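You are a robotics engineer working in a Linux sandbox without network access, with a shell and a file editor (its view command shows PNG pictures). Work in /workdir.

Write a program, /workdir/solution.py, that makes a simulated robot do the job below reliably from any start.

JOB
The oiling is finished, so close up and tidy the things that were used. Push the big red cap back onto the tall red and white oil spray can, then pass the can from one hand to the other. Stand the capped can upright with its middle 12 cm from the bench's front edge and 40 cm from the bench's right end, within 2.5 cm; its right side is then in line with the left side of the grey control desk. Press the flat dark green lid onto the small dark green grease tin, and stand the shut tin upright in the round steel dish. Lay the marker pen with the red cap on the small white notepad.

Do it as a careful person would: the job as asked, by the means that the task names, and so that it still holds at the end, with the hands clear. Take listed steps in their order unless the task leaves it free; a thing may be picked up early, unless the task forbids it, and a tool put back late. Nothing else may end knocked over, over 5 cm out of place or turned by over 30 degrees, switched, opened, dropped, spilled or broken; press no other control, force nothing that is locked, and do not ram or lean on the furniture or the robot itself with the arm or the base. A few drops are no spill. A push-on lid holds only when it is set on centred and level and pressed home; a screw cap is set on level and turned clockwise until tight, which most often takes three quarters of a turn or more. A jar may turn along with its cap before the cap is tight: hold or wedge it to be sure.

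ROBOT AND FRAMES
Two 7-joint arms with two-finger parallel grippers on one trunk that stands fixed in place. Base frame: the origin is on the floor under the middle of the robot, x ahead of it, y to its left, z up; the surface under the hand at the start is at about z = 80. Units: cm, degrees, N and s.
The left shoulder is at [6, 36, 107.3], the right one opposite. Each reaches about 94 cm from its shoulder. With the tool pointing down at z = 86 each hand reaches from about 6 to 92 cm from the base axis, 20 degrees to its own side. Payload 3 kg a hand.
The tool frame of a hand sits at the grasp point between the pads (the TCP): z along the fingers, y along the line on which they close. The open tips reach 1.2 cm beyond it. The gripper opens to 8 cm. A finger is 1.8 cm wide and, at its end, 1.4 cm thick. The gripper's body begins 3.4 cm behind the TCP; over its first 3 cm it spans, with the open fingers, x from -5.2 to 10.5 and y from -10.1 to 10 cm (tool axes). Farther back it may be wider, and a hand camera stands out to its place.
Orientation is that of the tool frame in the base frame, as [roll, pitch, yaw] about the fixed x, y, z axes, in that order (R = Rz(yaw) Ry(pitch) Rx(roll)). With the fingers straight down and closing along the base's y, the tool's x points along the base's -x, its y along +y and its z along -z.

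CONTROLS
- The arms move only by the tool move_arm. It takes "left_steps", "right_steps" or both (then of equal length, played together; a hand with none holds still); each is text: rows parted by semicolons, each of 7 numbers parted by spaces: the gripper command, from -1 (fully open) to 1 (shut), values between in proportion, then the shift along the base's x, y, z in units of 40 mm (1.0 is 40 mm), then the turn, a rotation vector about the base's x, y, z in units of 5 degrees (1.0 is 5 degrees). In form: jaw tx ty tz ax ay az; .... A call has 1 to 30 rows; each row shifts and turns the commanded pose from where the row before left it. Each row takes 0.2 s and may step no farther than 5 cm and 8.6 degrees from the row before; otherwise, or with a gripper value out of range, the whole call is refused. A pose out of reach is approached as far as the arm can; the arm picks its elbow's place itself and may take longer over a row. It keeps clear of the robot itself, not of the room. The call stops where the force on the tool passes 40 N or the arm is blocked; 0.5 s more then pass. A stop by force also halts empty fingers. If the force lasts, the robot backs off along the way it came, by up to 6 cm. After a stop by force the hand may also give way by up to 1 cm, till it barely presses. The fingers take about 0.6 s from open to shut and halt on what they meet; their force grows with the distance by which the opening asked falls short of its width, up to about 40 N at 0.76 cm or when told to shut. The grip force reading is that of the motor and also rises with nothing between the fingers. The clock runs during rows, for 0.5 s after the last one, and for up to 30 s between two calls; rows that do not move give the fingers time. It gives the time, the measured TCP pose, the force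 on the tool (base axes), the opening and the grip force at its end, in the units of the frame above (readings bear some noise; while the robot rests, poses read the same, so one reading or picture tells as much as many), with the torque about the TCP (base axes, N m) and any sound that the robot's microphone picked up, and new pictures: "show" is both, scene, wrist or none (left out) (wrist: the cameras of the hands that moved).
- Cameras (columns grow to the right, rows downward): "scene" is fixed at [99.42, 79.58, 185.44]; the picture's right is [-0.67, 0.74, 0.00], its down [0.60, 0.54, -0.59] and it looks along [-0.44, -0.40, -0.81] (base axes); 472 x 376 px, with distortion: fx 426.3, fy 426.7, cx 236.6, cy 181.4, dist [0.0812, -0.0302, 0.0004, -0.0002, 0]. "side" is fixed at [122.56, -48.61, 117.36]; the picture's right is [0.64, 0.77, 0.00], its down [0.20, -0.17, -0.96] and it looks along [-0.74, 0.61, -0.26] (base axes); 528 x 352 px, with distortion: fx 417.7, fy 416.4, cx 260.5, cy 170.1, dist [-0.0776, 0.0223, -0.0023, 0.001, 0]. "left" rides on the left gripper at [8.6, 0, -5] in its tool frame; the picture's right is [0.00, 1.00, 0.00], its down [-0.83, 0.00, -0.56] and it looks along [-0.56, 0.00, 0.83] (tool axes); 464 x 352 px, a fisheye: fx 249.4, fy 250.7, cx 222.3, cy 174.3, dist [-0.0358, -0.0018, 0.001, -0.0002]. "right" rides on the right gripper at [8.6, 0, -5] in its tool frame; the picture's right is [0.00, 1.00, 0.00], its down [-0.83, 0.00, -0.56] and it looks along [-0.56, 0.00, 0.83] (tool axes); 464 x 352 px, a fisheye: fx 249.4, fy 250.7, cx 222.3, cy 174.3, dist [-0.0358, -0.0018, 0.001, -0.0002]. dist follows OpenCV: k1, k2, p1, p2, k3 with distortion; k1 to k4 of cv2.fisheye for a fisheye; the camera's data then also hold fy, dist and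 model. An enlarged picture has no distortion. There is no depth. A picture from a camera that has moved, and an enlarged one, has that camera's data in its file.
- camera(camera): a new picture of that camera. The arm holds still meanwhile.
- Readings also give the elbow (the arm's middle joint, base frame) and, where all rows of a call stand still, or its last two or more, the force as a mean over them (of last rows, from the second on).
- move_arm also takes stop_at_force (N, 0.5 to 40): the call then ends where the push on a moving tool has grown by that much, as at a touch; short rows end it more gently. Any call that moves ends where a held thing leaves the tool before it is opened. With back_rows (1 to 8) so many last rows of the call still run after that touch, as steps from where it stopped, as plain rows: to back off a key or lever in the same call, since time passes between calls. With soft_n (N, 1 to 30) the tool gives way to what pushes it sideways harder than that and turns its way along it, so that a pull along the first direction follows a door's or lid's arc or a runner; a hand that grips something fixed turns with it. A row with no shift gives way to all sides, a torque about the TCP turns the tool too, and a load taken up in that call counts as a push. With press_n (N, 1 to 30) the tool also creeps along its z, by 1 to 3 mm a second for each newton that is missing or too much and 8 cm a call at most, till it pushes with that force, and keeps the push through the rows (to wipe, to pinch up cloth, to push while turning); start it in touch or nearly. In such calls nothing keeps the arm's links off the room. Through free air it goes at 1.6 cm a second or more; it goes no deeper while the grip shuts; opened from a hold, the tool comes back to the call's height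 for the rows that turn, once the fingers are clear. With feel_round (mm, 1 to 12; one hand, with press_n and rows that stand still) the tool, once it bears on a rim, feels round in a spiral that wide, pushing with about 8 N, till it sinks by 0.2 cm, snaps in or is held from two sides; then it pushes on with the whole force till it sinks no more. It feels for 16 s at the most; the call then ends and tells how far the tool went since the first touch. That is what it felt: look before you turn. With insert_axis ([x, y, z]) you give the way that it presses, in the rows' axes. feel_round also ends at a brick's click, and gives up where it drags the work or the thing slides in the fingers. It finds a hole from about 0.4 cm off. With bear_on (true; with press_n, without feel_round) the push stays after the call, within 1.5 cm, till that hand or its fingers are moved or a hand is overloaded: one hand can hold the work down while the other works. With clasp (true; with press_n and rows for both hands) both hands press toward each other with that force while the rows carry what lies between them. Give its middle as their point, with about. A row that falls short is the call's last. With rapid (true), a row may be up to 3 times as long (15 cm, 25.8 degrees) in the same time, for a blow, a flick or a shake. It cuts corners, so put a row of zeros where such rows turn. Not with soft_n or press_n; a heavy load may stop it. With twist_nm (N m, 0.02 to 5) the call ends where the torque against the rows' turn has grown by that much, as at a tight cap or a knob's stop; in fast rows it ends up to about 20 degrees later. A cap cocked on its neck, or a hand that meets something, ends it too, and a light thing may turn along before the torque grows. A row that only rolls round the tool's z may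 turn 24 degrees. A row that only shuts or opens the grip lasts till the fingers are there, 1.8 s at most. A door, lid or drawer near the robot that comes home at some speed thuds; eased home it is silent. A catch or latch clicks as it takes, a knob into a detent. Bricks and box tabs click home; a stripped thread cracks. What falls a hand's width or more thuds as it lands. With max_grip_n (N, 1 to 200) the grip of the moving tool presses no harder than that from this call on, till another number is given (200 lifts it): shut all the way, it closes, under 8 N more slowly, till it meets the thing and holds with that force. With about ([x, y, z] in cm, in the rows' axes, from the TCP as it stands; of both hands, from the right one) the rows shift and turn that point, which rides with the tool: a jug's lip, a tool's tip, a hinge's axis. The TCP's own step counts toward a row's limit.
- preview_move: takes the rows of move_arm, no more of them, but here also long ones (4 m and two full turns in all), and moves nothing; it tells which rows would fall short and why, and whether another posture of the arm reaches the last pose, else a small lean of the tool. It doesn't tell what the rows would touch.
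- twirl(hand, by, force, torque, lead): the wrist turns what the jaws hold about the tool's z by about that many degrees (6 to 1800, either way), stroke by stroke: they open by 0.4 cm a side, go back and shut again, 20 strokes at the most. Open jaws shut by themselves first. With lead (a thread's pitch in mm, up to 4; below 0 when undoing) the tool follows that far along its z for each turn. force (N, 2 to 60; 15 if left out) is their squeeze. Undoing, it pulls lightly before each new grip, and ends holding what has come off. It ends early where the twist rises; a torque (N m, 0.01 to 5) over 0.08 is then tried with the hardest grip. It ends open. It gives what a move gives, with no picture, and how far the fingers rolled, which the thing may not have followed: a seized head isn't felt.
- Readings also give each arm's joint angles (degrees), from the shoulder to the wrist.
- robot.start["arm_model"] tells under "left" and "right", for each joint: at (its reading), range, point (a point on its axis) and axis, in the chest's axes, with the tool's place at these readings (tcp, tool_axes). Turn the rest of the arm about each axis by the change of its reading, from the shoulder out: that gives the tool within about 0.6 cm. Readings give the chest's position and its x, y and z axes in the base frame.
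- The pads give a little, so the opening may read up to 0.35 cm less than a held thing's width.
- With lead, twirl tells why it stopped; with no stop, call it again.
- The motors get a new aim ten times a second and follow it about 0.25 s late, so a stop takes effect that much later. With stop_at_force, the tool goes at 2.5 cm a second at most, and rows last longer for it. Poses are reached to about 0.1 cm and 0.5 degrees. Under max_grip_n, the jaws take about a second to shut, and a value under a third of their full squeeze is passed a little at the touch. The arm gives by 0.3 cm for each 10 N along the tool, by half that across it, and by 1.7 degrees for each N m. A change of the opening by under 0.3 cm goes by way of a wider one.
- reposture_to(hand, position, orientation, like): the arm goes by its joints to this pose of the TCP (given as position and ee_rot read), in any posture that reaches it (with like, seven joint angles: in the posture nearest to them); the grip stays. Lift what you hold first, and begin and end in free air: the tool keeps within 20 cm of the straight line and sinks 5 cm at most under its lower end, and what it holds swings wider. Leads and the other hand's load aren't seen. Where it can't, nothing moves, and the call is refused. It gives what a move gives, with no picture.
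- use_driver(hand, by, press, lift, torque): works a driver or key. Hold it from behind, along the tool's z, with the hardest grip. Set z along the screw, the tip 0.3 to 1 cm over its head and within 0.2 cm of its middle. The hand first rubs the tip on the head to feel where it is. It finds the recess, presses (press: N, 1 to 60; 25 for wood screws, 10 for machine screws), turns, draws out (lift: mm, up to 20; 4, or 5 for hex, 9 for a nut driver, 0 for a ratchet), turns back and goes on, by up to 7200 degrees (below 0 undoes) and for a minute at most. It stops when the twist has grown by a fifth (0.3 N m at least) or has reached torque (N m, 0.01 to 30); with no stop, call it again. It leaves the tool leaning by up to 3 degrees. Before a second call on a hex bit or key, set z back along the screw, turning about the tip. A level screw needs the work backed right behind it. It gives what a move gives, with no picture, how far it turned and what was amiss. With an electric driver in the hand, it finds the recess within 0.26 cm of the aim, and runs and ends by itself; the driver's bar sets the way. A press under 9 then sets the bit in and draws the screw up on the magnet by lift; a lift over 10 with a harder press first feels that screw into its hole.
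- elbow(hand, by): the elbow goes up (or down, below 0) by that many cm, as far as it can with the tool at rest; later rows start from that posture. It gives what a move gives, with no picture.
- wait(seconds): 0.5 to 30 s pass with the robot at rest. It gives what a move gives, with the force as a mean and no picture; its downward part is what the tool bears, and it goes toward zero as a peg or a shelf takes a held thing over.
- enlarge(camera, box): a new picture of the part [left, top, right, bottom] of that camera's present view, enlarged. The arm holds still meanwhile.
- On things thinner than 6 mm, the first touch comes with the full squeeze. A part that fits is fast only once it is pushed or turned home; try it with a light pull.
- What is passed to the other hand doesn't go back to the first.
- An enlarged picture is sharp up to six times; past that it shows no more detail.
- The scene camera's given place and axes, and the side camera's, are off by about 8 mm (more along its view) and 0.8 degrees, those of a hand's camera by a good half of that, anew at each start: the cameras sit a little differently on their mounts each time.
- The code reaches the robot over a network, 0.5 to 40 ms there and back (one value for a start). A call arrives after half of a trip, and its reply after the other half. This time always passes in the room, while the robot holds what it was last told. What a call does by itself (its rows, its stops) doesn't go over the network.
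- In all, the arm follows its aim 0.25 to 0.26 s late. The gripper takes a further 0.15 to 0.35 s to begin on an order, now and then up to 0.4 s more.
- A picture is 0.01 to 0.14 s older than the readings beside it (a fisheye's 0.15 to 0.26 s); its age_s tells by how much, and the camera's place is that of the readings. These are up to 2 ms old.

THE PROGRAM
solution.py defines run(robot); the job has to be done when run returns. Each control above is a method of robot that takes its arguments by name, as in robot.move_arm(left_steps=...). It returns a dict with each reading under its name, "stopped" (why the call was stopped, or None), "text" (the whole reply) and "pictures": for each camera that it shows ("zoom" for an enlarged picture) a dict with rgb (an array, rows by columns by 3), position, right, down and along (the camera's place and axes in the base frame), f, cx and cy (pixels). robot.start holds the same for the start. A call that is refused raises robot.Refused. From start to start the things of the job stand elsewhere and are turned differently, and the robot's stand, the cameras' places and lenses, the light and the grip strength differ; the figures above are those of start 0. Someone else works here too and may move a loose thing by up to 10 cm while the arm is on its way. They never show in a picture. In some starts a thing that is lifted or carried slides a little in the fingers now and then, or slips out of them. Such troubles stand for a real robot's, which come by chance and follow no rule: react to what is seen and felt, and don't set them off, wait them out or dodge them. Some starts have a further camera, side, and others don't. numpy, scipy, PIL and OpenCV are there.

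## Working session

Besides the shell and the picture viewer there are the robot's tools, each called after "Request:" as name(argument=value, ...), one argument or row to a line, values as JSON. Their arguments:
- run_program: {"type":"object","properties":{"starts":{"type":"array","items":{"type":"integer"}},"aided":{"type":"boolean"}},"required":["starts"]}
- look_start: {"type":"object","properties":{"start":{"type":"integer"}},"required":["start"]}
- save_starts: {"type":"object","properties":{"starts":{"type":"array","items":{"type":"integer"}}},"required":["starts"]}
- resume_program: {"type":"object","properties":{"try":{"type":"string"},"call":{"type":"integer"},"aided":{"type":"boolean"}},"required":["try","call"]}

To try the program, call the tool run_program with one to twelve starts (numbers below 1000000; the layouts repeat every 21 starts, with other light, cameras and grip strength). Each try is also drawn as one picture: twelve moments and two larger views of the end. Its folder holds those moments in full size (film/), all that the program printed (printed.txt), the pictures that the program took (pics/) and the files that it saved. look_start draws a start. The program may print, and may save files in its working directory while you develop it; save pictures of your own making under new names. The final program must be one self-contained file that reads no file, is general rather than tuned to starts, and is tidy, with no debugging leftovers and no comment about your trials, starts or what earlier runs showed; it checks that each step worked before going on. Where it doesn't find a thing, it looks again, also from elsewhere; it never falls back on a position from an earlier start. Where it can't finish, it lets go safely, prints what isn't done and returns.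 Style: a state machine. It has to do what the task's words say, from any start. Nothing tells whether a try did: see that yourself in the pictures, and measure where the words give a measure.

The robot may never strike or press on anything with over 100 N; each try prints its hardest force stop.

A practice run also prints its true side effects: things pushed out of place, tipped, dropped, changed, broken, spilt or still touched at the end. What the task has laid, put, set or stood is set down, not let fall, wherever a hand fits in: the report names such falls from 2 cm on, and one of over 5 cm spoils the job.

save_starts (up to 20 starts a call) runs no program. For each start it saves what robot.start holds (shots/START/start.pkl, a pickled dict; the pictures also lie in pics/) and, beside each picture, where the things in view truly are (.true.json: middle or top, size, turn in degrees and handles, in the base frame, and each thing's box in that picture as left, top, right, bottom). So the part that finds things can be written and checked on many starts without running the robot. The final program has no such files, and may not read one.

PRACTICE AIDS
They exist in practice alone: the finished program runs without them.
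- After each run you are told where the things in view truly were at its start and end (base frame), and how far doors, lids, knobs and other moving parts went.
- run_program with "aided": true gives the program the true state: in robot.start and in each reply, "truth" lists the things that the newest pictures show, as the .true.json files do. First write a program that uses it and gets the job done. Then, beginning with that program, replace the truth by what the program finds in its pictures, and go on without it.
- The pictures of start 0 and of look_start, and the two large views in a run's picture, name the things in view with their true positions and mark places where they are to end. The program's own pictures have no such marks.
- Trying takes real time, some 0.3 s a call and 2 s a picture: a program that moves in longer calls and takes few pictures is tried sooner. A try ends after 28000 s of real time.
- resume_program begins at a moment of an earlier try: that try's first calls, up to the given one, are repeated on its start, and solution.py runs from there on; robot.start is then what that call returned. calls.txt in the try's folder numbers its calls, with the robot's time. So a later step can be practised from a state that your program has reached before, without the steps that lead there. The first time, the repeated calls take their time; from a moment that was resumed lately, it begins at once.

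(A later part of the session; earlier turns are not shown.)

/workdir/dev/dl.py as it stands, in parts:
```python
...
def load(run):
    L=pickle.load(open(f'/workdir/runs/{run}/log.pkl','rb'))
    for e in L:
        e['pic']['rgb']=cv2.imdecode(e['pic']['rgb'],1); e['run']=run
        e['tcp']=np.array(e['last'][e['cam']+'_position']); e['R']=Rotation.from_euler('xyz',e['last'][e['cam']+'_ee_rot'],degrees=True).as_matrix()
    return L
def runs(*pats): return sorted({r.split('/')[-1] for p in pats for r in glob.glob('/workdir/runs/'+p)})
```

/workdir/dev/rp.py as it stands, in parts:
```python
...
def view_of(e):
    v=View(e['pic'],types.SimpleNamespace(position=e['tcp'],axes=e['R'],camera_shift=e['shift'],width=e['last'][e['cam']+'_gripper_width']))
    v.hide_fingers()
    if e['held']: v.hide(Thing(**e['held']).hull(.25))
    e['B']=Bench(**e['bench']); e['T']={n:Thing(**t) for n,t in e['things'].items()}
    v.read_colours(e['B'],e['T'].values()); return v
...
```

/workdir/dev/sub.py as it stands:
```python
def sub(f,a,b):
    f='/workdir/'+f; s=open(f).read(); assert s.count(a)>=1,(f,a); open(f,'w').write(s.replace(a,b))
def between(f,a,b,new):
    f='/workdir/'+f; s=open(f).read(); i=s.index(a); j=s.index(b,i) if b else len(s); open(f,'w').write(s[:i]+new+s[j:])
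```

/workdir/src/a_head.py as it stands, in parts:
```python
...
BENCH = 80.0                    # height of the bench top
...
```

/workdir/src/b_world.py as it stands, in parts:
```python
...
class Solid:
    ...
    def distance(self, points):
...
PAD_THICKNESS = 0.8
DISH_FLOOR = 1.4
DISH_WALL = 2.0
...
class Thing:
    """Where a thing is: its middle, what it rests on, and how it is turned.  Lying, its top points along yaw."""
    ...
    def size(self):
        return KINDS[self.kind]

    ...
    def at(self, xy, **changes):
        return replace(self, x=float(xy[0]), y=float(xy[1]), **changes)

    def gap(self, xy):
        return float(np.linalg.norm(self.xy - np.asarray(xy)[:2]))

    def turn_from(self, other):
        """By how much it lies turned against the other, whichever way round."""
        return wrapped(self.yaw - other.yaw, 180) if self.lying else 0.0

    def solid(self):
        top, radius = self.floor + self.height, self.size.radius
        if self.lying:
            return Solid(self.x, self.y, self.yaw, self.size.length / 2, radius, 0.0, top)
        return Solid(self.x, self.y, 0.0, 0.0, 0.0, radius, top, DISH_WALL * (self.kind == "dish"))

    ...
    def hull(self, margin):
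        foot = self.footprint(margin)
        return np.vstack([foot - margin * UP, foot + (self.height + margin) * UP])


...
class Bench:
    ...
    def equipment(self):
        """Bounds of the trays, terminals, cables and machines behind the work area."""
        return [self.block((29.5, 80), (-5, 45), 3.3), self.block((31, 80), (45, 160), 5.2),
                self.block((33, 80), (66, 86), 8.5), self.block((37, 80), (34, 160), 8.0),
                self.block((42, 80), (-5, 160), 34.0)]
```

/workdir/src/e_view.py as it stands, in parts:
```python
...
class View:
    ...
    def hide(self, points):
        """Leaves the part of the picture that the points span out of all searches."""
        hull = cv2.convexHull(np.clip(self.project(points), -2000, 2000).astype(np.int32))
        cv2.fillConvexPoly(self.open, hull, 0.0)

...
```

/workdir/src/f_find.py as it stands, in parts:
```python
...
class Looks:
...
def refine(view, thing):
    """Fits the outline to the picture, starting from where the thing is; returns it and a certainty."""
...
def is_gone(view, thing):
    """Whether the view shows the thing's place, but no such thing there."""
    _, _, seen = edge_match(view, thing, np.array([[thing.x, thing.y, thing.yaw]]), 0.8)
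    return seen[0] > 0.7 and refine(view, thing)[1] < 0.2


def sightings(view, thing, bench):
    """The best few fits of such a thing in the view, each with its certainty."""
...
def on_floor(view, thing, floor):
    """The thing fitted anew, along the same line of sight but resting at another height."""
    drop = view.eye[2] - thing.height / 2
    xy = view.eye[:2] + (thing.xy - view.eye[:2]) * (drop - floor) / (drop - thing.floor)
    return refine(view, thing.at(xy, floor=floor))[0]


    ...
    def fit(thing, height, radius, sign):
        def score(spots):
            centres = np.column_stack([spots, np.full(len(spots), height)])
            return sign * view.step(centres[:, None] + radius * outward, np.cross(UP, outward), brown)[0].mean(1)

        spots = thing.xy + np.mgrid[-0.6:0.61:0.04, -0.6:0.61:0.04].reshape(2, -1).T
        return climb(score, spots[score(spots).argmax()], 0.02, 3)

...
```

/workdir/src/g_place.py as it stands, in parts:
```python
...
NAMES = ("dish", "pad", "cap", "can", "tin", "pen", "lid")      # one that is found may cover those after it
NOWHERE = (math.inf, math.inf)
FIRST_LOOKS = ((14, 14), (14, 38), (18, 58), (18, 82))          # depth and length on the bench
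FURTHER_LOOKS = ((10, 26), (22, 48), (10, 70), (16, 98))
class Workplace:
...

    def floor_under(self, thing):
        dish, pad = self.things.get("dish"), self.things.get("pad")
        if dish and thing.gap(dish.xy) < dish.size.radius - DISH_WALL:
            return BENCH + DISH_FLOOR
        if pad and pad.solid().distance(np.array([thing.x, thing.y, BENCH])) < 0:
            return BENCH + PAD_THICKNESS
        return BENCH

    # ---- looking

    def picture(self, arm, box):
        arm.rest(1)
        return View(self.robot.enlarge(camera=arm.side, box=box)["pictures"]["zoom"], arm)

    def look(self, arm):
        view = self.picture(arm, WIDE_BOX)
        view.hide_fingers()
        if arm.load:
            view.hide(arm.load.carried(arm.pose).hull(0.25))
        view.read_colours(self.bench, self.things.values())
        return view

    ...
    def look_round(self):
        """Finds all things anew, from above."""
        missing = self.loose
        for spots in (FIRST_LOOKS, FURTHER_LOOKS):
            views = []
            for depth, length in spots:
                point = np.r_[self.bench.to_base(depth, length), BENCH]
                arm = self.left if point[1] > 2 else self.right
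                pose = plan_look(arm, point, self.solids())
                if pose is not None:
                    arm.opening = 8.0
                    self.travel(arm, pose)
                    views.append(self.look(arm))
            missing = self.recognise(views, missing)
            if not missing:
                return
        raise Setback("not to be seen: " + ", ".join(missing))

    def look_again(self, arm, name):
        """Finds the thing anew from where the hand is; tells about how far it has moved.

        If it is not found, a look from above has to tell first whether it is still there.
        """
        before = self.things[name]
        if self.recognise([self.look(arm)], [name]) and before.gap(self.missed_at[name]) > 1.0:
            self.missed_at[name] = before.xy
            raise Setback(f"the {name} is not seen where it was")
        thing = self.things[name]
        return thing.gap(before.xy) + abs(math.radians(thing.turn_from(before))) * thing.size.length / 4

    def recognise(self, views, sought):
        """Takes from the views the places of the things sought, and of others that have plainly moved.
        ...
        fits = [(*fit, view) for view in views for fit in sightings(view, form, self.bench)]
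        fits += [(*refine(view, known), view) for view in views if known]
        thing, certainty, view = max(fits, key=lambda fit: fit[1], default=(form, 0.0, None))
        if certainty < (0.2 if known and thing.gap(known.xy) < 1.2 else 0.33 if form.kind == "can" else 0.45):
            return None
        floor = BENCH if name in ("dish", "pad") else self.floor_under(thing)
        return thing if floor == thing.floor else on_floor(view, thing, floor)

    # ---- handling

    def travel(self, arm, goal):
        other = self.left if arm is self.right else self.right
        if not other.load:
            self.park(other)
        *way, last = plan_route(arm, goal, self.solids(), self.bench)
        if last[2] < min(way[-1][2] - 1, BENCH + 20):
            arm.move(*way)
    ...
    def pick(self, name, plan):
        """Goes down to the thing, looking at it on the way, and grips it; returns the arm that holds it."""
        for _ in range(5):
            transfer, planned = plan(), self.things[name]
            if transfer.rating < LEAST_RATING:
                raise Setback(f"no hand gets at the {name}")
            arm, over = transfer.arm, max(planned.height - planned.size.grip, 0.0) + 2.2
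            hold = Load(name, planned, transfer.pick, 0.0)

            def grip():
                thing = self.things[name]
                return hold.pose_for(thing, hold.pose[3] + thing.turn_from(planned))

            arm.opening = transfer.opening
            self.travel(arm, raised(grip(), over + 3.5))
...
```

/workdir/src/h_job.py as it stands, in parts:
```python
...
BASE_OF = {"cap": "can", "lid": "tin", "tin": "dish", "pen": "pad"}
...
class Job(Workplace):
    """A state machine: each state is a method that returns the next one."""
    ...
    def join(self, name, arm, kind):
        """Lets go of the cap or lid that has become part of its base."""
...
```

```bash
cd /workdir && cat -n src/h_job.py
```

```text
     1	# ------------------------------------------------------------------ the job
     2	
     3	BASE_OF = {"cap": "can", "lid": "tin", "tin": "dish", "pen": "pad"}
     4	SEAT_OF = {"cap": 13.05, "lid": 4.35, "tin": DISH_FLOOR, "pen": PAD_THICKNESS}      # over the base's foot
     5	LEEWAY = {"can": 1.5, "tin": 2.5, "pen": 2.5}
     6	
     7	
     8	class Job(Workplace):
     9	    """A state machine: each state is a method that returns the next one."""
    10	
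    11	    def __init__(self, robot):
    12	        super().__init__(robot)
    13	        self.passed = False
    14	        self.patience = 14
    15	        self.handy_at = dict.fromkeys(NAMES, NOWHERE)
    16	
    17	    def run(self):
    18	        after_trouble = {self.draw_back: self.put_back, self.put_back: self.release, self.release: self.resume}
    19	        state = self.survey
    20	        while state:
    21	            try:
    22	                state = state()
    23	            except (Setback, self.robot.Refused) as trouble:
    24	                print(f"{state.__name__}: {trouble}")
    25	                self.patience -= 4 if state == self.survey else 1
    26	                state = after_trouble.get(state, self.draw_back)
    27	
    28	    # ---- what is to be done
    29	
    30	    def target(self, name):
    31	        """The thing as it is to end."""
    32	        if name == "can":
    33	            return Thing("capped can", *self.bench.to_base(*CAN_PLACE))
    34	        base = self.things[BASE_OF[name]]
    35	        return self.things[name].at(base.xy, yaw=base.yaw, floor=base.floor + SEAT_OF[name])
    36	
    37	    def is_placed(self, name):
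    38	        """Whether the thing is in its place, and still where a hand has set it down."""
    39	        thing = self.things.get(name)
    40	        return bool(thing) and thing.gap(self.set_at[name]) < 1.2 and thing.gap(self.target(name).xy) < LEEWAY[name]
    41	
    42	    def steps_left(self):
    43	        steps = (("cap" not in self.loose, self.cap_can, "push the cap onto the can"),
    44	                 (self.passed, self.pass_can, "pass the can to the other hand"),
    45	                 (self.passed and self.is_placed("can"), self.stand_can, "stand the can in its place"),
    46	                 ("lid" not in self.loose, self.shut_tin, "press the lid onto the tin"),
    47	                 ("lid" not in self.loose and self.is_placed("tin"), self.stow_tin, "stand the tin in the dish"),
    48	                 (self.is_placed("pen"), self.lay_pen, "lay the pen on the notepad"))
    49	        return [(state, words) for done, state, words in steps if not done]
    50	
    51	    def plan(self, name, thing=None, solids=None):
    52	        """The transfer that takes the thing to its target."""
    53	        solids = solids or self.solids
    54	        arms = {"cap": [self.left], "can": [self.right]}.get(name, self.arms)
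    55	        steepest = {"lid": 0, "cap": 8, "tin": 16}.get(name, 26)
    56	        return plan_transfer(arms, thing or self.things[name], self.target(name), solids(name),
    57	                             solids(name, BASE_OF.get(name)), steepest)
    58	
    59	    def hemmed_in(self):
    60	        """A thing still to be handled that has too little room where it is, with its rating; else None."""
    61	        for name in ("tin", "lid", "pen"):
    62	            if name not in self.loose or (name != "lid" and "lid" not in self.loose and self.is_placed(name)):
    63	                continue
    64	            thing = self.things[name]
    65	            if thing.gap(self.handy_at[name]) > 1.5:
    66	                rating = self.prospect(name, thing)
    67	                if rating < GOOD_RATING:
    68	                    return name, rating
    69	                self.handy_at[name] = thing.xy
    70	        return None
    71	
    72	    # ---- states
    73	
    74	    def survey(self):
    75	        if not self.bench:
    76	            self.measure_bench()
    77	        self.look_round()
    78	        return self.decide
    79	
    80	    def decide(self):
    81	        steps = self.steps_left()
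    82	        if not steps:
    83	            return self.review
    84	        return self.make_room if self.hemmed_in() else steps[0][0]
    85	
    86	    def make_room(self):
    87	        """Moves aside a thing that the can, standing in its place, or something else would hem in."""
    88	        name, rating = self.hemmed_in()
    89	
    90	        def plan(spot):
    91	            return plan_transfer(self.arms, self.things[name], spot, self.solids(name), None, 26)
    92	
    93	        best, least = None, rating + 0.3
    94	        on_the_spot = plan(self.things[name]).rating
    95	        for spot in self.free_spots(name):
    96	            rating = self.prospect(name, spot)
    97	            if rating > least and plan(spot).rating > max(LEAST_RATING, on_the_spot - 0.5):
    98	                best, least = spot, rating
    99	                if rating > GOOD_RATING + 0.3:
   100	                    break
   101	        if best:
   102	            self.put(self.pick(name, lambda: plan(best)), best)
   103	        self.handy_at[name] = self.things[name].xy
   104	        return self.decide
   105	
   106	    def cap_can(self):
   107	        arm = self.pick("cap", lambda: self.plan("cap"))
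   108	        place = self.bring(arm, "cap")
   109	        arm.move(raised(place, arm.load.play + 2.0))
   110	        arm.creep(raised(place, -0.3), 0.35, 3.0)
   111	        if not self.press_on(arm, (10, 20, 30), place[2]):
   112	            raise Setback("the cap did not snap onto the can")
   113	        self.join("cap", arm, "capped can")
   114	        return self.decide
   115	
   116	    def pass_can(self):
   117	        left, right = self.arms
   118	        target = self.target("can")
   119	        self.pick("can", lambda: plan_transfer([left], self.things["can"], target, self.solids("can"), None, 0))
   120	        _, grip = plan_side_grip(right, target.xy, self.solids())
   121	        lift, back = left.load.play + CARRY_HEIGHT, np.r_[heading(grip[3]), 0, 0]
   122	        self.travel(left, raised(left.load.pose_for(target, grip[3]), lift))
   123	        right.opening = 8.0
   124	        self.travel(right, raised(grip + 14 * back, lift + 4))
   125	        right.move(raised(grip + 6 * back, lift))
   126	        left.rest(4)
   127	        if left.force[2] > -1.5:
   128	            raise Setback("the can does not hang from its cap")
   129	        if right.feel(-6 * back[:3], 5.0):
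   130	            raise Setback("the right hand met something on its way to the can")
   131	        self.close(right, "can", left.load.carried(left.pose))
   132	        self.let_go(left, 8.0)
   133	        self.passed = True
   134	        left.move(raised(left.pose, 5.0))
   135	        self.park(left)
   136	        return self.stand_can
   137	
   138	    def stand_can(self):
   139	        arm = self.right
   140	        if arm.load:
   141	            self.lower(arm, BENCH)
   142	            self.withdraw(arm)
   143	        else:
   144	            self.put(self.pick("can", lambda: self.plan("can")), self.target("can"))
   145	        return self.decide
   146	
   147	    def shut_tin(self):
   148	        arm = self.pick("lid", lambda: self.plan("lid"))
   149	        self.bring(arm, "lid")
   150	        if not any(self.seat_lid(arm) for _ in range(3)):
   151	            raise Setback("the lid did not snap onto the tin")
   152	        self.join("lid", arm, "shut tin")
   153	        return self.decide
   154	
   155	    def stow_tin(self):
   156	        return self.put_away("tin")
   157	
   158	    def lay_pen(self):
   159	        return self.put_away("pen")
   160	
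   161	    def review(self):
   162	        """Looks whether all is as it should be."""
   163	        self.look_round()
   164	        if not self.steps_left():
   165	            return self.finish
   166	        self.patience -= 3
   167	        return self.decide if self.patience > 0 else self.give_up
   168	
   169	    def finish(self):
   170	        for arm in self.arms:
   171	            self.park(arm)
   172	        print("The job is done.")
   173	        return None
   174	
   175	    def draw_back(self):
   176	        """After a setback, first the empty hands go clear."""
   177	        for arm in self.arms:
   178	            arm.halt()
   179	            if not arm.load and arm.position[2] < BENCH + 21:
   180	                arm.set_opening(min(8.0, max(arm.opening, arm.width + 1.2)))
   181	                self.withdraw(arm)
   182	        return self.put_back
   183	
   184	    def put_back(self):
   185	        for arm in self.arms:
   186	            if arm.load and arm.pose[4] < 45:
   187	                arm.move(raised(arm.pose, arm.load.play + 1.5))
   188	                self.put(arm, self.things[arm.load.name])
   189	        return self.release
   190	
   191	    def release(self):
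   192	        """What could not be put back is lowered till it rests, right where it is."""
   193	        for arm in self.arms:
   194	            if arm.load:
   195	                arm.halt()
   196	                thing = arm.load.carried(arm.pose)
   197	                arm.feel((BENCH - 0.5 - thing.floor) * UP, 3.0, pace=0.25)
   198	                self.things[arm.load.name] = replace(thing, floor=BENCH)
   199	                self.let_go(arm, opening_for(thing))
   200	                self.withdraw(arm)
   201	        return self.resume
   202	
   203	    def resume(self):
   204	        return self.survey if self.patience > 0 else self.give_up
   205	
   206	    def give_up(self):
   207	        print("Not done: " + "; ".join(words for _, words in self.steps_left()))
   208	        return None
   209	
   210	    # ---- parts of states
   211	
   212	    def prospect(self, name, thing):
   213	        """How well the thing could be handled there, once the can stands in its place."""
   214	        can = self.target("can")
   215	
   216	        def solids(*without):
   217	            return self.solids("can", "cap", *without) + [can.solid()]
   218	
   219	        rating = self.plan(name, thing, solids).rating
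   220	        if not self.passed:
   221	            rating = min(rating, plan_side_grip(self.right, can.xy, [thing.solid()])[0],
   222	                         can.solid().distance(thing.footprint()).min() - 1.0)
   223	        if thing.kind == "tin":
   224	            lid = Thing("lid", thing.x, thing.y, floor=thing.floor + SEAT_OF["lid"])
   225	            rating = min(rating, plan_transfer(self.arms, lid, lid, solids("tin", "lid"), None, 0).rating)
   226	        return rating
   227	
   228	    def free_spots(self, name):
   229	        """The thing at places where it is well apart from all else, the handiest first."""
   230	        thing, can = self.things[name], self.target("can")
   231	        solids = [replace(solid, wall=0.0) for solid in self.solids(name)] + [can.solid()]
   232	        spots = [thing.at(self.bench.to_base(depth, length), yaw=self.bench.yaw + yaw, floor=BENCH)
   233	                 for depth in np.arange(5.0, 25.0, 3.0) for length in np.arange(8.0, 98.0, 3.0)
   234	                 for yaw in ((0, 90) if thing.lying else (0,))]
   235	        spots = [spot for spot in spots if self.bench.to_bench(spot.footprint())[0].min() > 2.5
   236	                 and min(solid.distance(spot.footprint()).min() for solid in solids) > 3.0]
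   237	        if name != "can" and not self.passed:
   238	            paths = bent_paths(self.things["can"].xy, can.xy, BENDS)
   239	            way = paths[path_risks(paths, can, self.solids("can", "cap", "lid", name), self.bench).argmin()]
   240	            spots = [spot for spot in spots if min(map(spot.gap, way)) > can.size.radius + spot.size.radius + 1.5]
   241	        return sorted(spots, key=lambda spot: spot.gap(thing.xy) + 4 * max(0.0, 18 - spot.gap(can.xy)))
   242	
   243	    def bring(self, arm, name):
   244	        """Carries the thing to just over its base; returns the pose that puts it there."""
   245	        for _ in range(4):
   246	            base = self.things[BASE_OF[name]]
   247	            place = plan_place(arm, self.target(name), self.solids(BASE_OF[name]))
   248	            self.travel(arm, at_height(place, arm.load.height_over(base.floor + base.height + 1.2)))
   249	            if self.look_again(arm, BASE_OF[name]) < 1.0:
   250	                return arm.load.pose_for(self.target(name), place[3])
   251	        raise Setback(f"the {BASE_OF[name]} does not keep still")
   252	
   253	    def put_away(self, name):
   254	        arm = self.pick(name, lambda: self.plan(name))
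   255	        arm.move(at_height(self.bring(arm, name), arm.pose[2]))
   256	        self.set_down(arm, self.target(name).floor)
   257	        return self.decide
   258	
   259	    def press_on(self, arm, forces, home):
   260	        """Presses ever harder, for the hand to sink to home; tells whether it snapped on, else it draws back."""
   261	        touch = arm.pose
   262	        for force in forces:
   263	            arm.rest(8, press_n=force, insert_axis=[0, 0, -1])
   264	            tilting = home + 0.35 < arm.position[2] < touch[2] - 0.15
   265	            if arm.snapped or tilting:
   266	                break
   267	        if not arm.snapped:
   268	            arm.move(raised(touch, 2.2))
   269	            if arm.snapped:                     # at the last moment, so that its base has come along
   270	                arm.feel(-3.5 * UP, 3.0, pace=0.25)
   271	        return arm.snapped
   272	
   273	    def seat_lid(self, arm):
   274	        """Centres the lid over the tin by sight and presses it on; tells whether it snapped home."""
   275	        tin = self.things["tin"]
   276	        rim = tin.floor + tin.height
   277	        place = arm.load.pose_for(replace(tin, floor=rim), arm.pose[3])
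   278	        arm.move(raised(place, 1.0))
   279	        offset = find_lid_offset(self.picture(arm, CLOSE_BOX), arm.load.carried(arm.pose), tin)
   280	        if offset is not None:
   281	            place[:2] = arm.position[:2] + offset
   282	        arm.creep(raised(place, -0.9), 0.16, 2.5)
   283	        touch = arm.pose
   284	        has_slid = touch[2] > place[2] + 0.2    # which misleads the eye
   285	        if self.press_on(arm, () if has_slid else (6, 12, 18, 26), place[2] - 0.65):
   286	            return True
   287	        arm.load = replace(arm.load, thing=replace(arm.load.carried(touch), floor=rim), pose=touch)
   288	        self.look_again(arm, "tin")
   289	        return False
   290	
   291	    def join(self, name, arm, kind):
   292	        """Lets go of the cap or lid that has become part of its base."""
   293	        base = BASE_OF[name]
   294	        self.things[base] = self.things[base].at(arm.load.carried(arm.pose).xy, kind=kind)
   295	        self.loose.remove(name)
   296	        del self.things[name]
   297	        self.let_go(arm, opening_for(self.things[base], 1.6))
   298	        self.rise(arm, base)
   299	
   300	    def withdraw(self, arm):
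   301	        """Draws the open hand back along its fingers, then up."""
   302	        back = np.r_[-arm.axes[:, 2], 0, 0]
   303	        away = raised(arm.pose, 0.5) + 7 * back
   304	        arm.move(away, pace=1.5)
   305	        if arm.pose[4] > 45:
   306	            arm.move(raised(away + 8 * back, 14))
   307	
   308	
   309	def run(robot):
   310	    Job(robot).run()
```

```bash
cd /workdir && cat dev/hook.py dev/inject.py dev/offl.py dev/sim.py dev/tr.sh dev/pv.py dev/rp.py dev/sub.py; ls; ls dev dev/old
```

```text
# ======================= development only =======================
import pickle,sys,traceback,time
TN={'penetrating oil can':'can','lid':'cap','grease tin':'tin','grease tin lid':'lid','marker pen':'pen','pad of test records':'pad','steel parts dish':'dish','front of the bench':'bench'}
LOG=[]; TRUTH={}; CALLS=[]
def where():
    f=sys._getframe(2); names=[]
    while f and len(names)<6:
        if f.f_code.co_name not in('play','run','rest','picture','look','<lambda>','<genexpr>','put_away','<module>'): names.append(f.f_code.co_name)
        if f.f_code.co_name=='run': break
        f=f.f_back
    return '/'.join(names[::-1])
class Spy:
    def __init__(s,r): s.r=r; s.start=r.start; s.Refused=r.Refused; s.last=r.start; s.n=0; s.note(r.start); s.job=None
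    def note(s,rep):
        s.seen={TN[t['name']]:t for t in rep.get('truth') or [] if t['name'] in TN}; TRUTH.update(s.seen)
    def move_arm(s,**k):
        rep=s.r.move_arm(**k); s.last=rep; s.n+=1
        h='left' if 'left_steps' in k else 'right'
        opt={a:b for a,b in k.items() if 'steps' not in a and a!='insert_axis'}
        CALLS.append('%d t%.1f %s %s n%d %s -> %s %s w%.2f F%s T%s j%s %s %s'%(s.n,rep['t'],where(),h[0],k[h+'_steps'].count(';')+1,opt or '',rep[h+'_position'],rep[h+'_ee_rot'],rep[h+'_gripper_width'],rep.get(h+'_mean force',rep[h+'_wrist_force']),rep[h+'_wrist_torque'],np.round(rep[h+'_joint angles']).astype(int).tolist(),str(rep['stopped'] or '').replace('the force on the tool changed by as much as was asked','touch').split('; the commanded')[0],{a:b for a,b in rep.items() if a not in s.start and 'mean' not in a and a not in('truth','stops so far') and 'joints allow' not in a and 'stopped in' not in a} or ''))
        return rep
    def enlarge(s,**k):
        rep=s.r.enlarge(**k); s.note(rep); s.n+=1
        p=dict(rep['pictures']['zoom']); p['rgb']=cv2.imencode('.png',p['rgb'])[1]
        arm=getattr(s.job,k['camera']); held=arm.load and arm.load.carried(arm.pose)
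        LOG.append(dict(n=s.n,tag=where(),cam=k['camera'],box=k['box'],pic=p,truth=s.seen,shift=arm.camera_shift,held=held and held.__dict__,things={n:t.__dict__ for n,t in s.job.things.items()},bench=s.job.bench and s.job.bench.__dict__,last={a:b for a,b in s.last.items() if a not in('pictures','truth','text')}))
        CALLS.append('%d pic %s %s'%(s.n,k['camera'],where()))
        if held and arm.load.name in s.seen:
            t=s.seen[arm.load.name]; d=np.array([*(np.array(t['centre'][:2])-held.xy),t['foot_top_z'][0]-held.floor])
            CALLS[-1]+=' held err %s tilt %s'%(d.round(2),t['tilt'])
            if 'lid'==arm.load.name and 'tin' in s.seen: CALLS[-1]+=' true off %s'%(np.array(s.seen['tin']['centre'])-t['centre'])[:2].round(2)
        return rep
def dump():
    pickle.dump(LOG,open('log.pkl','wb')); open('trace.txt','w').write('\n'.join(CALLS))
_flo=find_lid_offset
def find_lid_offset(*a):
    r=_flo(*a); CALLS.append(CALLS[-1].split()[0]+'   offset %s'%(None if r is None else r.round(2))); return r
_pr=plan_route
def plan_route(arm,goal,*a):
    t=time.process_time(); r=_pr(arm,goal,*a)
    if arm.load: CALLS.append(CALLS[-1].split()[0]+'   route %s %.1fs '%(arm.load.name,time.process_time()-t)+' '.join('(%.0f %.0f h%.1f)'%(p[0],p[1],arm.load.carried(p).floor-80) for p in [arm.pose,*r]))
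    return r
class DevJob(Job):
    def recognise(s,views,sought):
        missing=super().recognise(views,sought); out=[]
        for n in s.things:
            if n in TRUTH and not any(a.load and a.load.name==n for a in s.arms):
                t=TRUTH[n]; d=s.things[n].xy-t['centre'][:2]
                if n in sought or np.hypot(*d)>1: out.append('%s %s%s'%(n,d.round(2),' tilt %s'%t['tilt'] if t['tilt']>8 else ''))
                if np.hypot(*d)>1 and n in s.robot.seen: print('   off',s.robot.n,n,d.round(1),t['centre'],t['tilt'])
        CALLS.append('%d   seen %s missing %s'%(s.robot.n,', '.join(out),missing))
        return missing
    def draw_back(s):
        print('   at call',s.robot.n); return super().draw_back()
def run(robot):
    try:
        spy=Spy(robot); j=spy.job=DevJob(spy); j.run()
        if j.bench and 'bench' in TRUTH: CALLS.append('999 bench err %s'%np.round([j.bench.x-TRUTH['bench']['top'][0]+14.2,j.bench.y-TRUTH['bench']['top'][1]+80,j.bench.yaw],2))
    finally: dump()

# ======================= fault injection (development only) =======================
import random
INJECT=dict(cap=(14,34),can=(8,24),lid=(10,34),tin=(8,22),pen=(10,26))
_mv=Spy.move_arm
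def _move_arm(s,**k):
    if not hasattr(s,'due'):
        rnd=random.Random(time.time_ns()); s.due={n:rnd.randint(*r) for n,r in INJECT.items()}
    h='left' if 'left_steps' in k else 'right'; arm=getattr(s.job,h,None)
    if arm and arm.load and len(k)==1 and 'travel' in where() and arm.load.name in s.due and 'put_back' not in where():
        n=arm.load.name; rows=[r.split() for r in k[h+'_steps'].split(';')]
        if s.due[n]<len(rows):
            i=s.due.pop(n); rows=(rows+[['1']+['0']*6]*3)[:i+3]
            if i>23: _mv(s,**{h+'_steps':'; '.join(' '.join(r) for r in rows[:8])}); rows=rows[8:]; i-=8
            for r in rows[i:]: r[0]='%.3f'%max(-1,1-(arm.width+0.8)/4)
            rows+=[['1']+['0']*6]*4
            rep=dict(_mv(s,**{h+'_steps':'; '.join(' '.join(r) for r in rows)})); rep['stopped']='injected drop'
            print('   inject',n,'call',s.n,'at',rep[h+'_position'],'h %.1f'%(rep[h+'_position'][2]-arm.load.pose[2]))
            return rep
        s.due[n]-=len(rows)
    return _mv(s,**k)
Spy.move_arm=_move_arm
import sys,pickle,time,types,glob
exec(''.join(open(f).read() for f in sorted(glob.glob('/workdir/src/*.py'))))
np.set_printoptions(precision=2,suppress=True,linewidth=200)
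L=pickle.load(open('/workdir/dev/layouts.pkl','rb'))
def setup(s):
    robot=types.SimpleNamespace(start=pickle.load(open(f'/workdir/shots/{s}/start.pkl','rb')))
    l=L[s]; j=Job(robot); j.bench=Bench(*l['bench'][:2],0); l.setdefault('cap',(j.bench.x+21,j.bench.y+80,0))
    j.things={n:Thing(n,*l[n],lying=n in('pen','pad')) for n in l if n!='bench'}
    return j
def put_arm(arm,pose):
    for part in np.linspace(0,1,12)[1:]:
        q,_=arm.linkage.follow(arm.joints[None],(arm.pose+part*(pose-arm.pose))[None],3); arm.joints=q[0]
    arm.pose=pose.copy(); arm.position=pose[:3].copy()
# offline walk through the job with ideal handling: prints the routes
exec(open('/workdir/dev/offl.py').read())
sys.path.insert(0,'/workdir/dev'); import lay
from mont import mont
from multiprocessing import Pool
COL=dict(can=(255,0,0),tin=(0,120,0),lid=(0,200,200),pen=(200,0,200),cap=(0,0,255))
def walk(s):
    j=setup(s); T=j.things; im,P=lay.canvas(L[s],str(s)); out=[]; t0=time.time()
    def carry(name,tr,target,base=None,over=None):
        arm=tr.arm; put_arm(arm,tr.pick); arm.load=Load(name,T[name],tr.pick,2*T[name].size.radius); arm.opening=0; arm.width=arm.load.width
        if name=='can':
            place=arm.load.pose_for(target,plan_side_grip(j.right,target.xy,j.solids())[1][3])
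        else: place=plan_place(arm,target,j.solids(base))
        lvl=T[base].floor+T[base].height+1.2 if base else BENCH+CARRY_HEIGHT
        R=[arm.pose,*plan_route(arm,at_height(place,arm.load.height_over(lvl)),j.solids(),j.bench)]
        H=[arm.load.carried(p).floor-80 for p in R]; h0=arm.load.play+.6; hi=0
        for a,b,h in zip(R,R[1:],H):
            cv2.line(im,P(*a[:2]),P(*b[:2]),COL[name],1 if h<h0+.5 else 3); hi+=np.linalg.norm((a-b)[:2])*(h>h0+.5)
        out.append('%s%s %.1f h%.0f/%.0f'%(name,arm.side[0],tr.rating,max(H),hi)+(' askew %d'%wrapped(place[3]-target.yaw,180) if name=='pen' else ''))
        T[name]=arm.load.carried(place) if name=='pen' else target; arm.load=None; put_arm(arm,arm.home); arm.width=8
    j.pick=lambda name,plan:(name,plan())
    j.put=lambda a,best:(carry(a[0],a[1],best),cv2.circle(im,P(*best.xy),9,COL[a[0]],1))
    for a in j.arms: put_arm(a,a.home)
    while j.hemmed_in(): j.make_room()
    out.append('|')
    carry('cap',j.plan('cap'),j.target('cap'),'can'); del T['cap']; j.loose.remove('cap'); T['can']=replace(T['can'],kind='capped can')
    carry('can',plan_transfer([j.left],T['can'],j.target('can'),j.solids('can'),None,0),j.target('can')); j.passed=True; j.set_at['can']=T['can'].xy
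    while j.hemmed_in(): j.make_room()
    carry('lid',j.plan('lid'),j.target('lid'),'tin'); del T['lid']; j.loose.remove('lid'); T['tin']=replace(T['tin'],kind='shut tin')
    carry('tin',j.plan('tin'),j.target('tin'),'dish'); carry('pen',j.plan('pen'),j.target('pen'),'pad')
    return im,'%2d '%s+' '.join(out)+' %.0fs'%(time.time()-t0)
if __name__=='__main__':
    R=Pool(4).map(walk,[int(a) for a in sys.argv[1:]] or range(21))
    print('\n'.join(r[1] for r in R)); cv2.imwrite('/workdir/dev/a.png',mont([r[0] for r in R],3))
#!/bin/bash
# tr.sh run from to [width] [grep]
awk -v a=$2 -v b=$3 '$1>=a && $1<=b' /workdir/runs/$1/trace.txt | grep -E "${5:-.}" | sed -E 's/ j\[[^]]*\]//; s/ T\[[^]]*\]//; s/stopped in row ([0-9]+) \((left|right) hand\):/@\1/; s/.stop_at_force./saf/' | cut -c1-${4:-220}
import sys; sys.path.insert(0,'/workdir/dev')
from rp import *
ims=[]
for a in sys.argv[2:]:
    run,n=a.split(':')[:2]; e=[e for e in load(run) if e['n']==int(n)][0]
    im=e['pic']['rgb'][...,::-1].copy(); cv2.putText(im,a,(5,18),0,0.6,(0,255,255),1); ims.append(im)
cv2.imwrite('/workdir/dev/a.png',mont(ims,min(4,len(ims)),float(sys.argv[1])))
import sys,types,time; sys.path.insert(0,'/workdir/dev')
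from dl import *
exec(''.join(open(f).read() for f in sorted(glob.glob('/workdir/src/*.py'))))
def view_of(e):
    v=View(e['pic'],types.SimpleNamespace(position=e['tcp'],axes=e['R'],camera_shift=e['shift'],width=e['last'][e['cam']+'_gripper_width']))
    v.hide_fingers()
    if e['held']: v.hide(Thing(**e['held']).hull(.25))
    e['B']=Bench(**e['bench']); e['T']={n:Thing(**t) for n,t in e['things'].items()}
    v.read_colours(e['B'],e['T'].values()); return v
def draw(v,ths,bright=1):
    im=np.clip(v.rgb[...,::-1]*bright,0,255).astype(np.uint8).copy(); im[v.open<.5]//=2
    for th in ths:
        P,T,W=outline(th,np.array([[th.x,th.y,th.yaw]]),v.eye)
        for p,w in zip(v.project(P[0]),W[0]):
            if w>0 and abs(p).max()<2000: cv2.circle(im,tuple(np.round(p).astype(int)),1,(0,255,255),-1)
    return im
if __name__=='__main__':
    ims=[]
    for a in sys.argv[1:]:
        run,n,name=a.split(':'); e=[e for e in load(run) if e['n']==int(n)][0]; v=view_of(e); t=e['truth'].get(name); th=e['T'].get(name) or Thing(name,*t['centre'][:2],t['yaw'],name in('pen','pad'))
        F=sightings(v,th,e['B']); sp=np.array([[th.x,th.y,th.yaw]])
        print(a,[(f[0].xy,round(f[0].yaw),round(f[1],2)) for f in F],'known',th.xy,'colour',colour_match(v,th,sp),'edge',np.ravel(edge_match(v,th,sp,.8)),e['truth'].get(name,{}).get('centre'))
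        ims.append(draw(v,[f[0] for f in F[:1]] or [th]))
    cv2.imwrite('/workdir/dev/a.png',mont(ims,min(3,len(ims))))
def sub(f,a,b):
    f='/workdir/'+f; s=open(f).read(); assert s.count(a)>=1,(f,a); open(f,'w').write(s.replace(a,b))
def between(f,a,b,new):
    f='/workdir/'+f; s=open(f).read(); i=s.index(a); j=s.index(b,i) if b else len(s); open(f,'w').write(s[:i]+new+s[j:])
build.sh
dev
pics
runs
shots
solution.py
src
start0
dev:
R.pkl
a.png
b.png
ba.py
base.py
cstat.py
dl.py
evalfind.py
exp1.py
fingfit.py
hook.py
hook_aided.py
inject.py
kin.py
lay.py
layouts.pkl
layouts.py
lg.py
m2.py
mont.py
offl.py
old
pv.py
rp.py
sim.py
sub.py
t1.py
t2.py
t3.py
tab.py
tr.sh
vl.py

dev/old:
solution_013.py
src1
src2
src3
src4
src5
```

```bash
cd /workdir && cat > /tmp/e5.py <<'EOF'
import sys; sys.path.insert(0,'/workdir/dev')
from sub import *
sub('src/g_place.py','planned.size.grip','planned.grip')
sub('src/h_job.py','''BASE_OF = {"cap": "can", "lid": "tin", "tin": "dish", "pen": "pad"}
SEAT_OF = {"cap": 13.05, "lid": 4.35, "tin": DISH_FLOOR, "pen": PAD_THICKNESS}      # over the base's foot
''','')
sub('src/g_place.py','''NOWHERE = (math.inf, math.inf)
''','''BASE_OF = {"cap": "can", "lid": "tin", "tin": "dish", "pen": "pad"}
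SEAT_OF = {"cap": 13.05, "lid": 4.35, "tin": DISH_FLOOR, "pen": PAD_THICKNESS}      # over the base's foot
NOWHERE = (math.inf, math.inf)
''')
between('src/g_place.py','    def floor_under','    # ---- looking','''    def floor_under(self, thing):
        dish, pad = self.things.get("dish"), self.things.get("pad")
        base = self.things.get(BASE_OF[thing.kind]) if thing.kind in ("cap", "lid") else None
        if base and thing.floor > base.floor + 3 and thing.gap(base.xy) < 0.7 * base.size.radius:
            return thing.floor
        if dish and thing.gap(dish.xy) < dish.size.radius - DISH_WALL:
            return BENCH + DISH_FLOOR
        if pad and pad.solid().distance(np.array([thing.x, thing.y, BENCH])) < 0:
            return BENCH + PAD_THICKNESS
        return BENCH

    def is_covered(self, name):
        """Whether the thing's cap or lid has fallen onto it."""
        return any(BASE_OF[top] == name and self.things[top].floor > BENCH + 3
                   for top in ("cap", "lid") if top in self.things and top not in self.held())

''')
between('src/g_place.py','    def solids','    def floor_under','''    def held(self):
        return [arm.load.name for arm in self.arms if arm.load]

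    def solids(self, *without):
        things = [thing.solid() for name, thing in self.things.items() if name not in (*without, *self.held())]
        return things + self.bench.equipment()

''')
sub('src/g_place.py','missing = self.recognise(views, missing)','missing = self.recognise(views, missing, self.find_fallen)')
sub('src/g_place.py','self.recognise([self.look(arm)], [name]) and','self.recognise([self.look(arm)], [name], self.find) and')
between('src/g_place.py','    def recognise','    # ---- handling','''    def recognise(self, views, sought, find):
        """Takes from the views the places of the things sought, and of others that have plainly moved.

        Returns the names of those sought in vain.
        """
        missing = []
        for name in self.loose:
            if name in self.held() or self.is_covered(name):
                continue
            known = self.things.get(name)
            if name in sought or (known and any(is_gone(view, known) for view in views)):
                thing, certainty = find(views, known or Thing(name, *NOWHERE, lying=name in ("pen", "pad")))
                if certainty > (0.2 if known and thing.is_like(known) else 0.33 if thing.kind == "can" else 0.45):
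                    self.things[name] = thing
                elif name in sought:
                    missing.append(name)
            if name in self.things and name not in ("dish", "pad", *missing):
                for view in views:
                    view.hide(self.things[name].hull(0.1))
        return missing

    def find(self, views, expected):
        """The thing as the view that shows it best has it, and how certain that is."""
        fits = [(*fit, view) for view in views for fit in sightings(view, expected, self.bench)]
        fits += [(*refine(view, expected), view) for view in views if expected.x < math.inf]
        thing, certainty, view = max(fits, key=lambda fit: fit[1], default=(expected, 0.0, None))
        floor = BENCH if thing.kind in ("dish", "pad") or not fits else self.floor_under(thing)
        return thing if floor == thing.floor else on_floor(view, thing, floor), certainty

    def find_fallen(self, views, expected):
        """The same, but it may have fallen over, or onto its base."""
        best = self.find(views, expected)
        if best[1] > 0.7 or expected.kind in ("dish", "pad", "pen"):
            return best
        upright = expected.at(NOWHERE, lying=False, upturned=False, floor=BENCH)
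        forms = [upright] if expected.toppled or expected.floor > BENCH + 3 else []
        if expected.kind != "lid":
            forms.append(replace(upright, lying=True))
        if expected.kind == "cap":
            forms.append(replace(upright, upturned=True))
        if expected.kind in ("cap", "lid") and BASE_OF[expected.kind] in self.things:
            base = self.things[BASE_OF[expected.kind]]
            forms.append(upright.at(base.xy, floor=base.floor + SEAT_OF[expected.kind]))
        other = max((self.find(views, form) for form in forms), key=lambda fit: fit[1], default=best)
        return other if other[1] > best[1] + 0.15 else best

''')
sub('src/b_world.py','''    def turn_from(self, other):''','''    def is_like(self, other):
        """Whether it rests as the other does, and about there."""
        return (self.lying, self.upturned) == (other.lying, other.upturned) and self.gap(other.xy) < 1.2

    def turn_from(self, other):''')
sub('dev/hook.py','''    def recognise(s,views,sought):
        missing=super().recognise(views,sought); out=[]''','''    def recognise(s,views,sought,find):
        missing=super().recognise(views,sought,find); out=[]''')
sub('dev/hook.py',"""' tilt %s'%t['tilt'] if t['tilt']>8 else ''))""","""(' tilt %s'%t['tilt'] if t['tilt']>8 else '')+(' LYING %.0f'%s.things[n].yaw if s.things[n].toppled and s.things[n].lying else '')+' UPTURNED'*s.things[n].upturned+' PERCHED'*(s.things[n].floor>83)))""")
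EOF
python3 /tmp/e5.py; cat dev/dl.py; ls runs | tail -50 | tr '\n' ' '
```

```text
import pickle,cv2,glob,numpy as np,sys
sys.path.insert(0,'/workdir/dev')
from mont import mont
from scipy.spatial.transform import Rotation
np.set_printoptions(precision=2,suppress=True,linewidth=200)
def load(run):
    L=pickle.load(open(f'/workdir/runs/{run}/log.pkl','rb'))
    for e in L:
        e['pic']['rgb']=cv2.imdecode(e['pic']['rgb'],1); e['run']=run
        e['tcp']=np.array(e['last'][e['cam']+'_position']); e['R']=Rotation.from_euler('xyz',e['last'][e['cam']+'_ee_rot'],degrees=True).as_matrix()
    return L
def runs(*pats): return sorted({r.split('/')[-1] for p in pats for r in glob.glob('/workdir/runs/'+p)})
016_start3 016_start7 016_start8 017_start23 018_start23 019_start23 020_start2 020_start23 020_start29 020_start3 020_start7 020_start8 021_start28 021_start44 021_start45 021_start49 021_start50 021_start7 022_start51 022_start52 022_start53 022_start54 022_start55 022_start56 022_start57 022_start58 022_start59 022_start60 022_start61 022_start62 023_start64 023_start65 023_start66 023_start67 023_start68 023_start69 023_start70 023_start71 023_start72 023_start73 023_start74 023_start83 024_start0 024_start1 024_start10 024_start11 024_start4 024_start5 024_start6 024_start9 
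```

```bash
cd /workdir && cat > dev/evround.py <<'EOF'
# replays every look_round of logged runs through recognise; prints attitudes and margins
import sys; sys.path.insert(0,'/workdir/dev')
from rp import *
from multiprocessing import Pool
def groups(L):
    G=[]; last=None
    for i,e in enumerate(L):
        if e['tag'].endswith('look_round'):
            if last!=i-1 or len(G[-1])==4: G.append([])
            G[-1].append(e); last=i
    return G
def one(run):
    out=[]
    for g in groups(load(run)):
        V=[view_of(e) for e in g]; e=g[0]; w=Job.__new__(Job); w.arms=[]; w.bench=e['B']; w.things=dict(e['T'])
        w.loose=[n for n in NAMES if n in w.things or len(w.things)<5]
        truth={}; [truth.update(x['truth']) for x in g]
        notes=[]; find=w.find
        def spy(views,exp):
            r=find(views,exp); notes.append((exp,r)); return r
        w.find=spy; t0=time.time()
        if ALL:
            def ff(views,exp):
                r=w.find_fallen(views,exp)
                if exp.kind in('can','capped can','cap','tin','shut tin') and not r[0].toppled:
                    notes.append((None,(exp.kind,r[1],max(find(views,replace(r[0],**k))[1] for k in [dict(lying=True)]+[dict(upturned=True)]*(exp.kind=='cap')))))
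                return r
        else: ff=w.find_fallen
        miss=w.recognise(V,list(w.loose),ff)
        s='%s:%d %.0fs miss %s'%(run,e['n'],time.time()-t0,miss)
        for n,t in w.things.items():
            if n in truth:
                d=t.gap(truth[n]['centre']); tilt=truth[n]['tilt']
                if d>1 or t.toppled or t.floor>83 or (tilt>20 and n not in('pen',)): s+='\n     %s d%.1f lying %d up %d floor %.1f yaw %.0f | true %s tilt %s yaw %s %s'%(n,d,t.lying,t.upturned,t.floor,t.yaw,truth[n]['centre'],tilt,truth[n]['yaw'],[(x.lying,x.upturned,round(x.floor),round(r[1],2)) for x,r in notes if x and x.kind==t.kind])
        s+=' '+' '.join('%s %.2f/%.2f'%r for x,r in notes if x is None)
        out.append(s)
    return out
ALL=sys.argv[1]=='all'
if __name__=='__main__':
    for o in Pool(4).imap(one,runs(*sys.argv[2:])): print('\n'.join(o),flush=True)
EOF
timeout 570 python3 dev/evround.py no '024*'
```

```text
multiprocessing.pool.RemoteTraceback: 
"""
Traceback (most recent call last):
  File "/workdir/dev/evround.py", line 29, in one
    miss=w.recognise(V,list(w.loose),ff)
  File "<string>", line 1149, in recognise
  File "<string>", line 1169, in find_fallen
  File "/workdir/dev/evround.py", line 20, in spy
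    r=find(views,exp); notes.append((exp,r)); return r
  File "<string>", line 1161, in find
  File "<string>", line 975, in sightings
  File "<string>", line 949, in refine
  File "<string>", line 916, in colour_match
ValueError: zero-size array to reduction operation minimum which has no identity
"""

The above exception was the direct cause of the following exception:

Traceback (most recent call last):
  File "/workdir/dev/evround.py", line 40, in <module>
    for o in Pool(4).imap(one,runs(*sys.argv[2:])): print('\n'.join(o),flush=True)
             ~~~~~~~~~~~~^^^^^^^^^^^^^^^^^^^^^^^^^
ValueError: zero-size array to reduction operation minimum which has no identity
```

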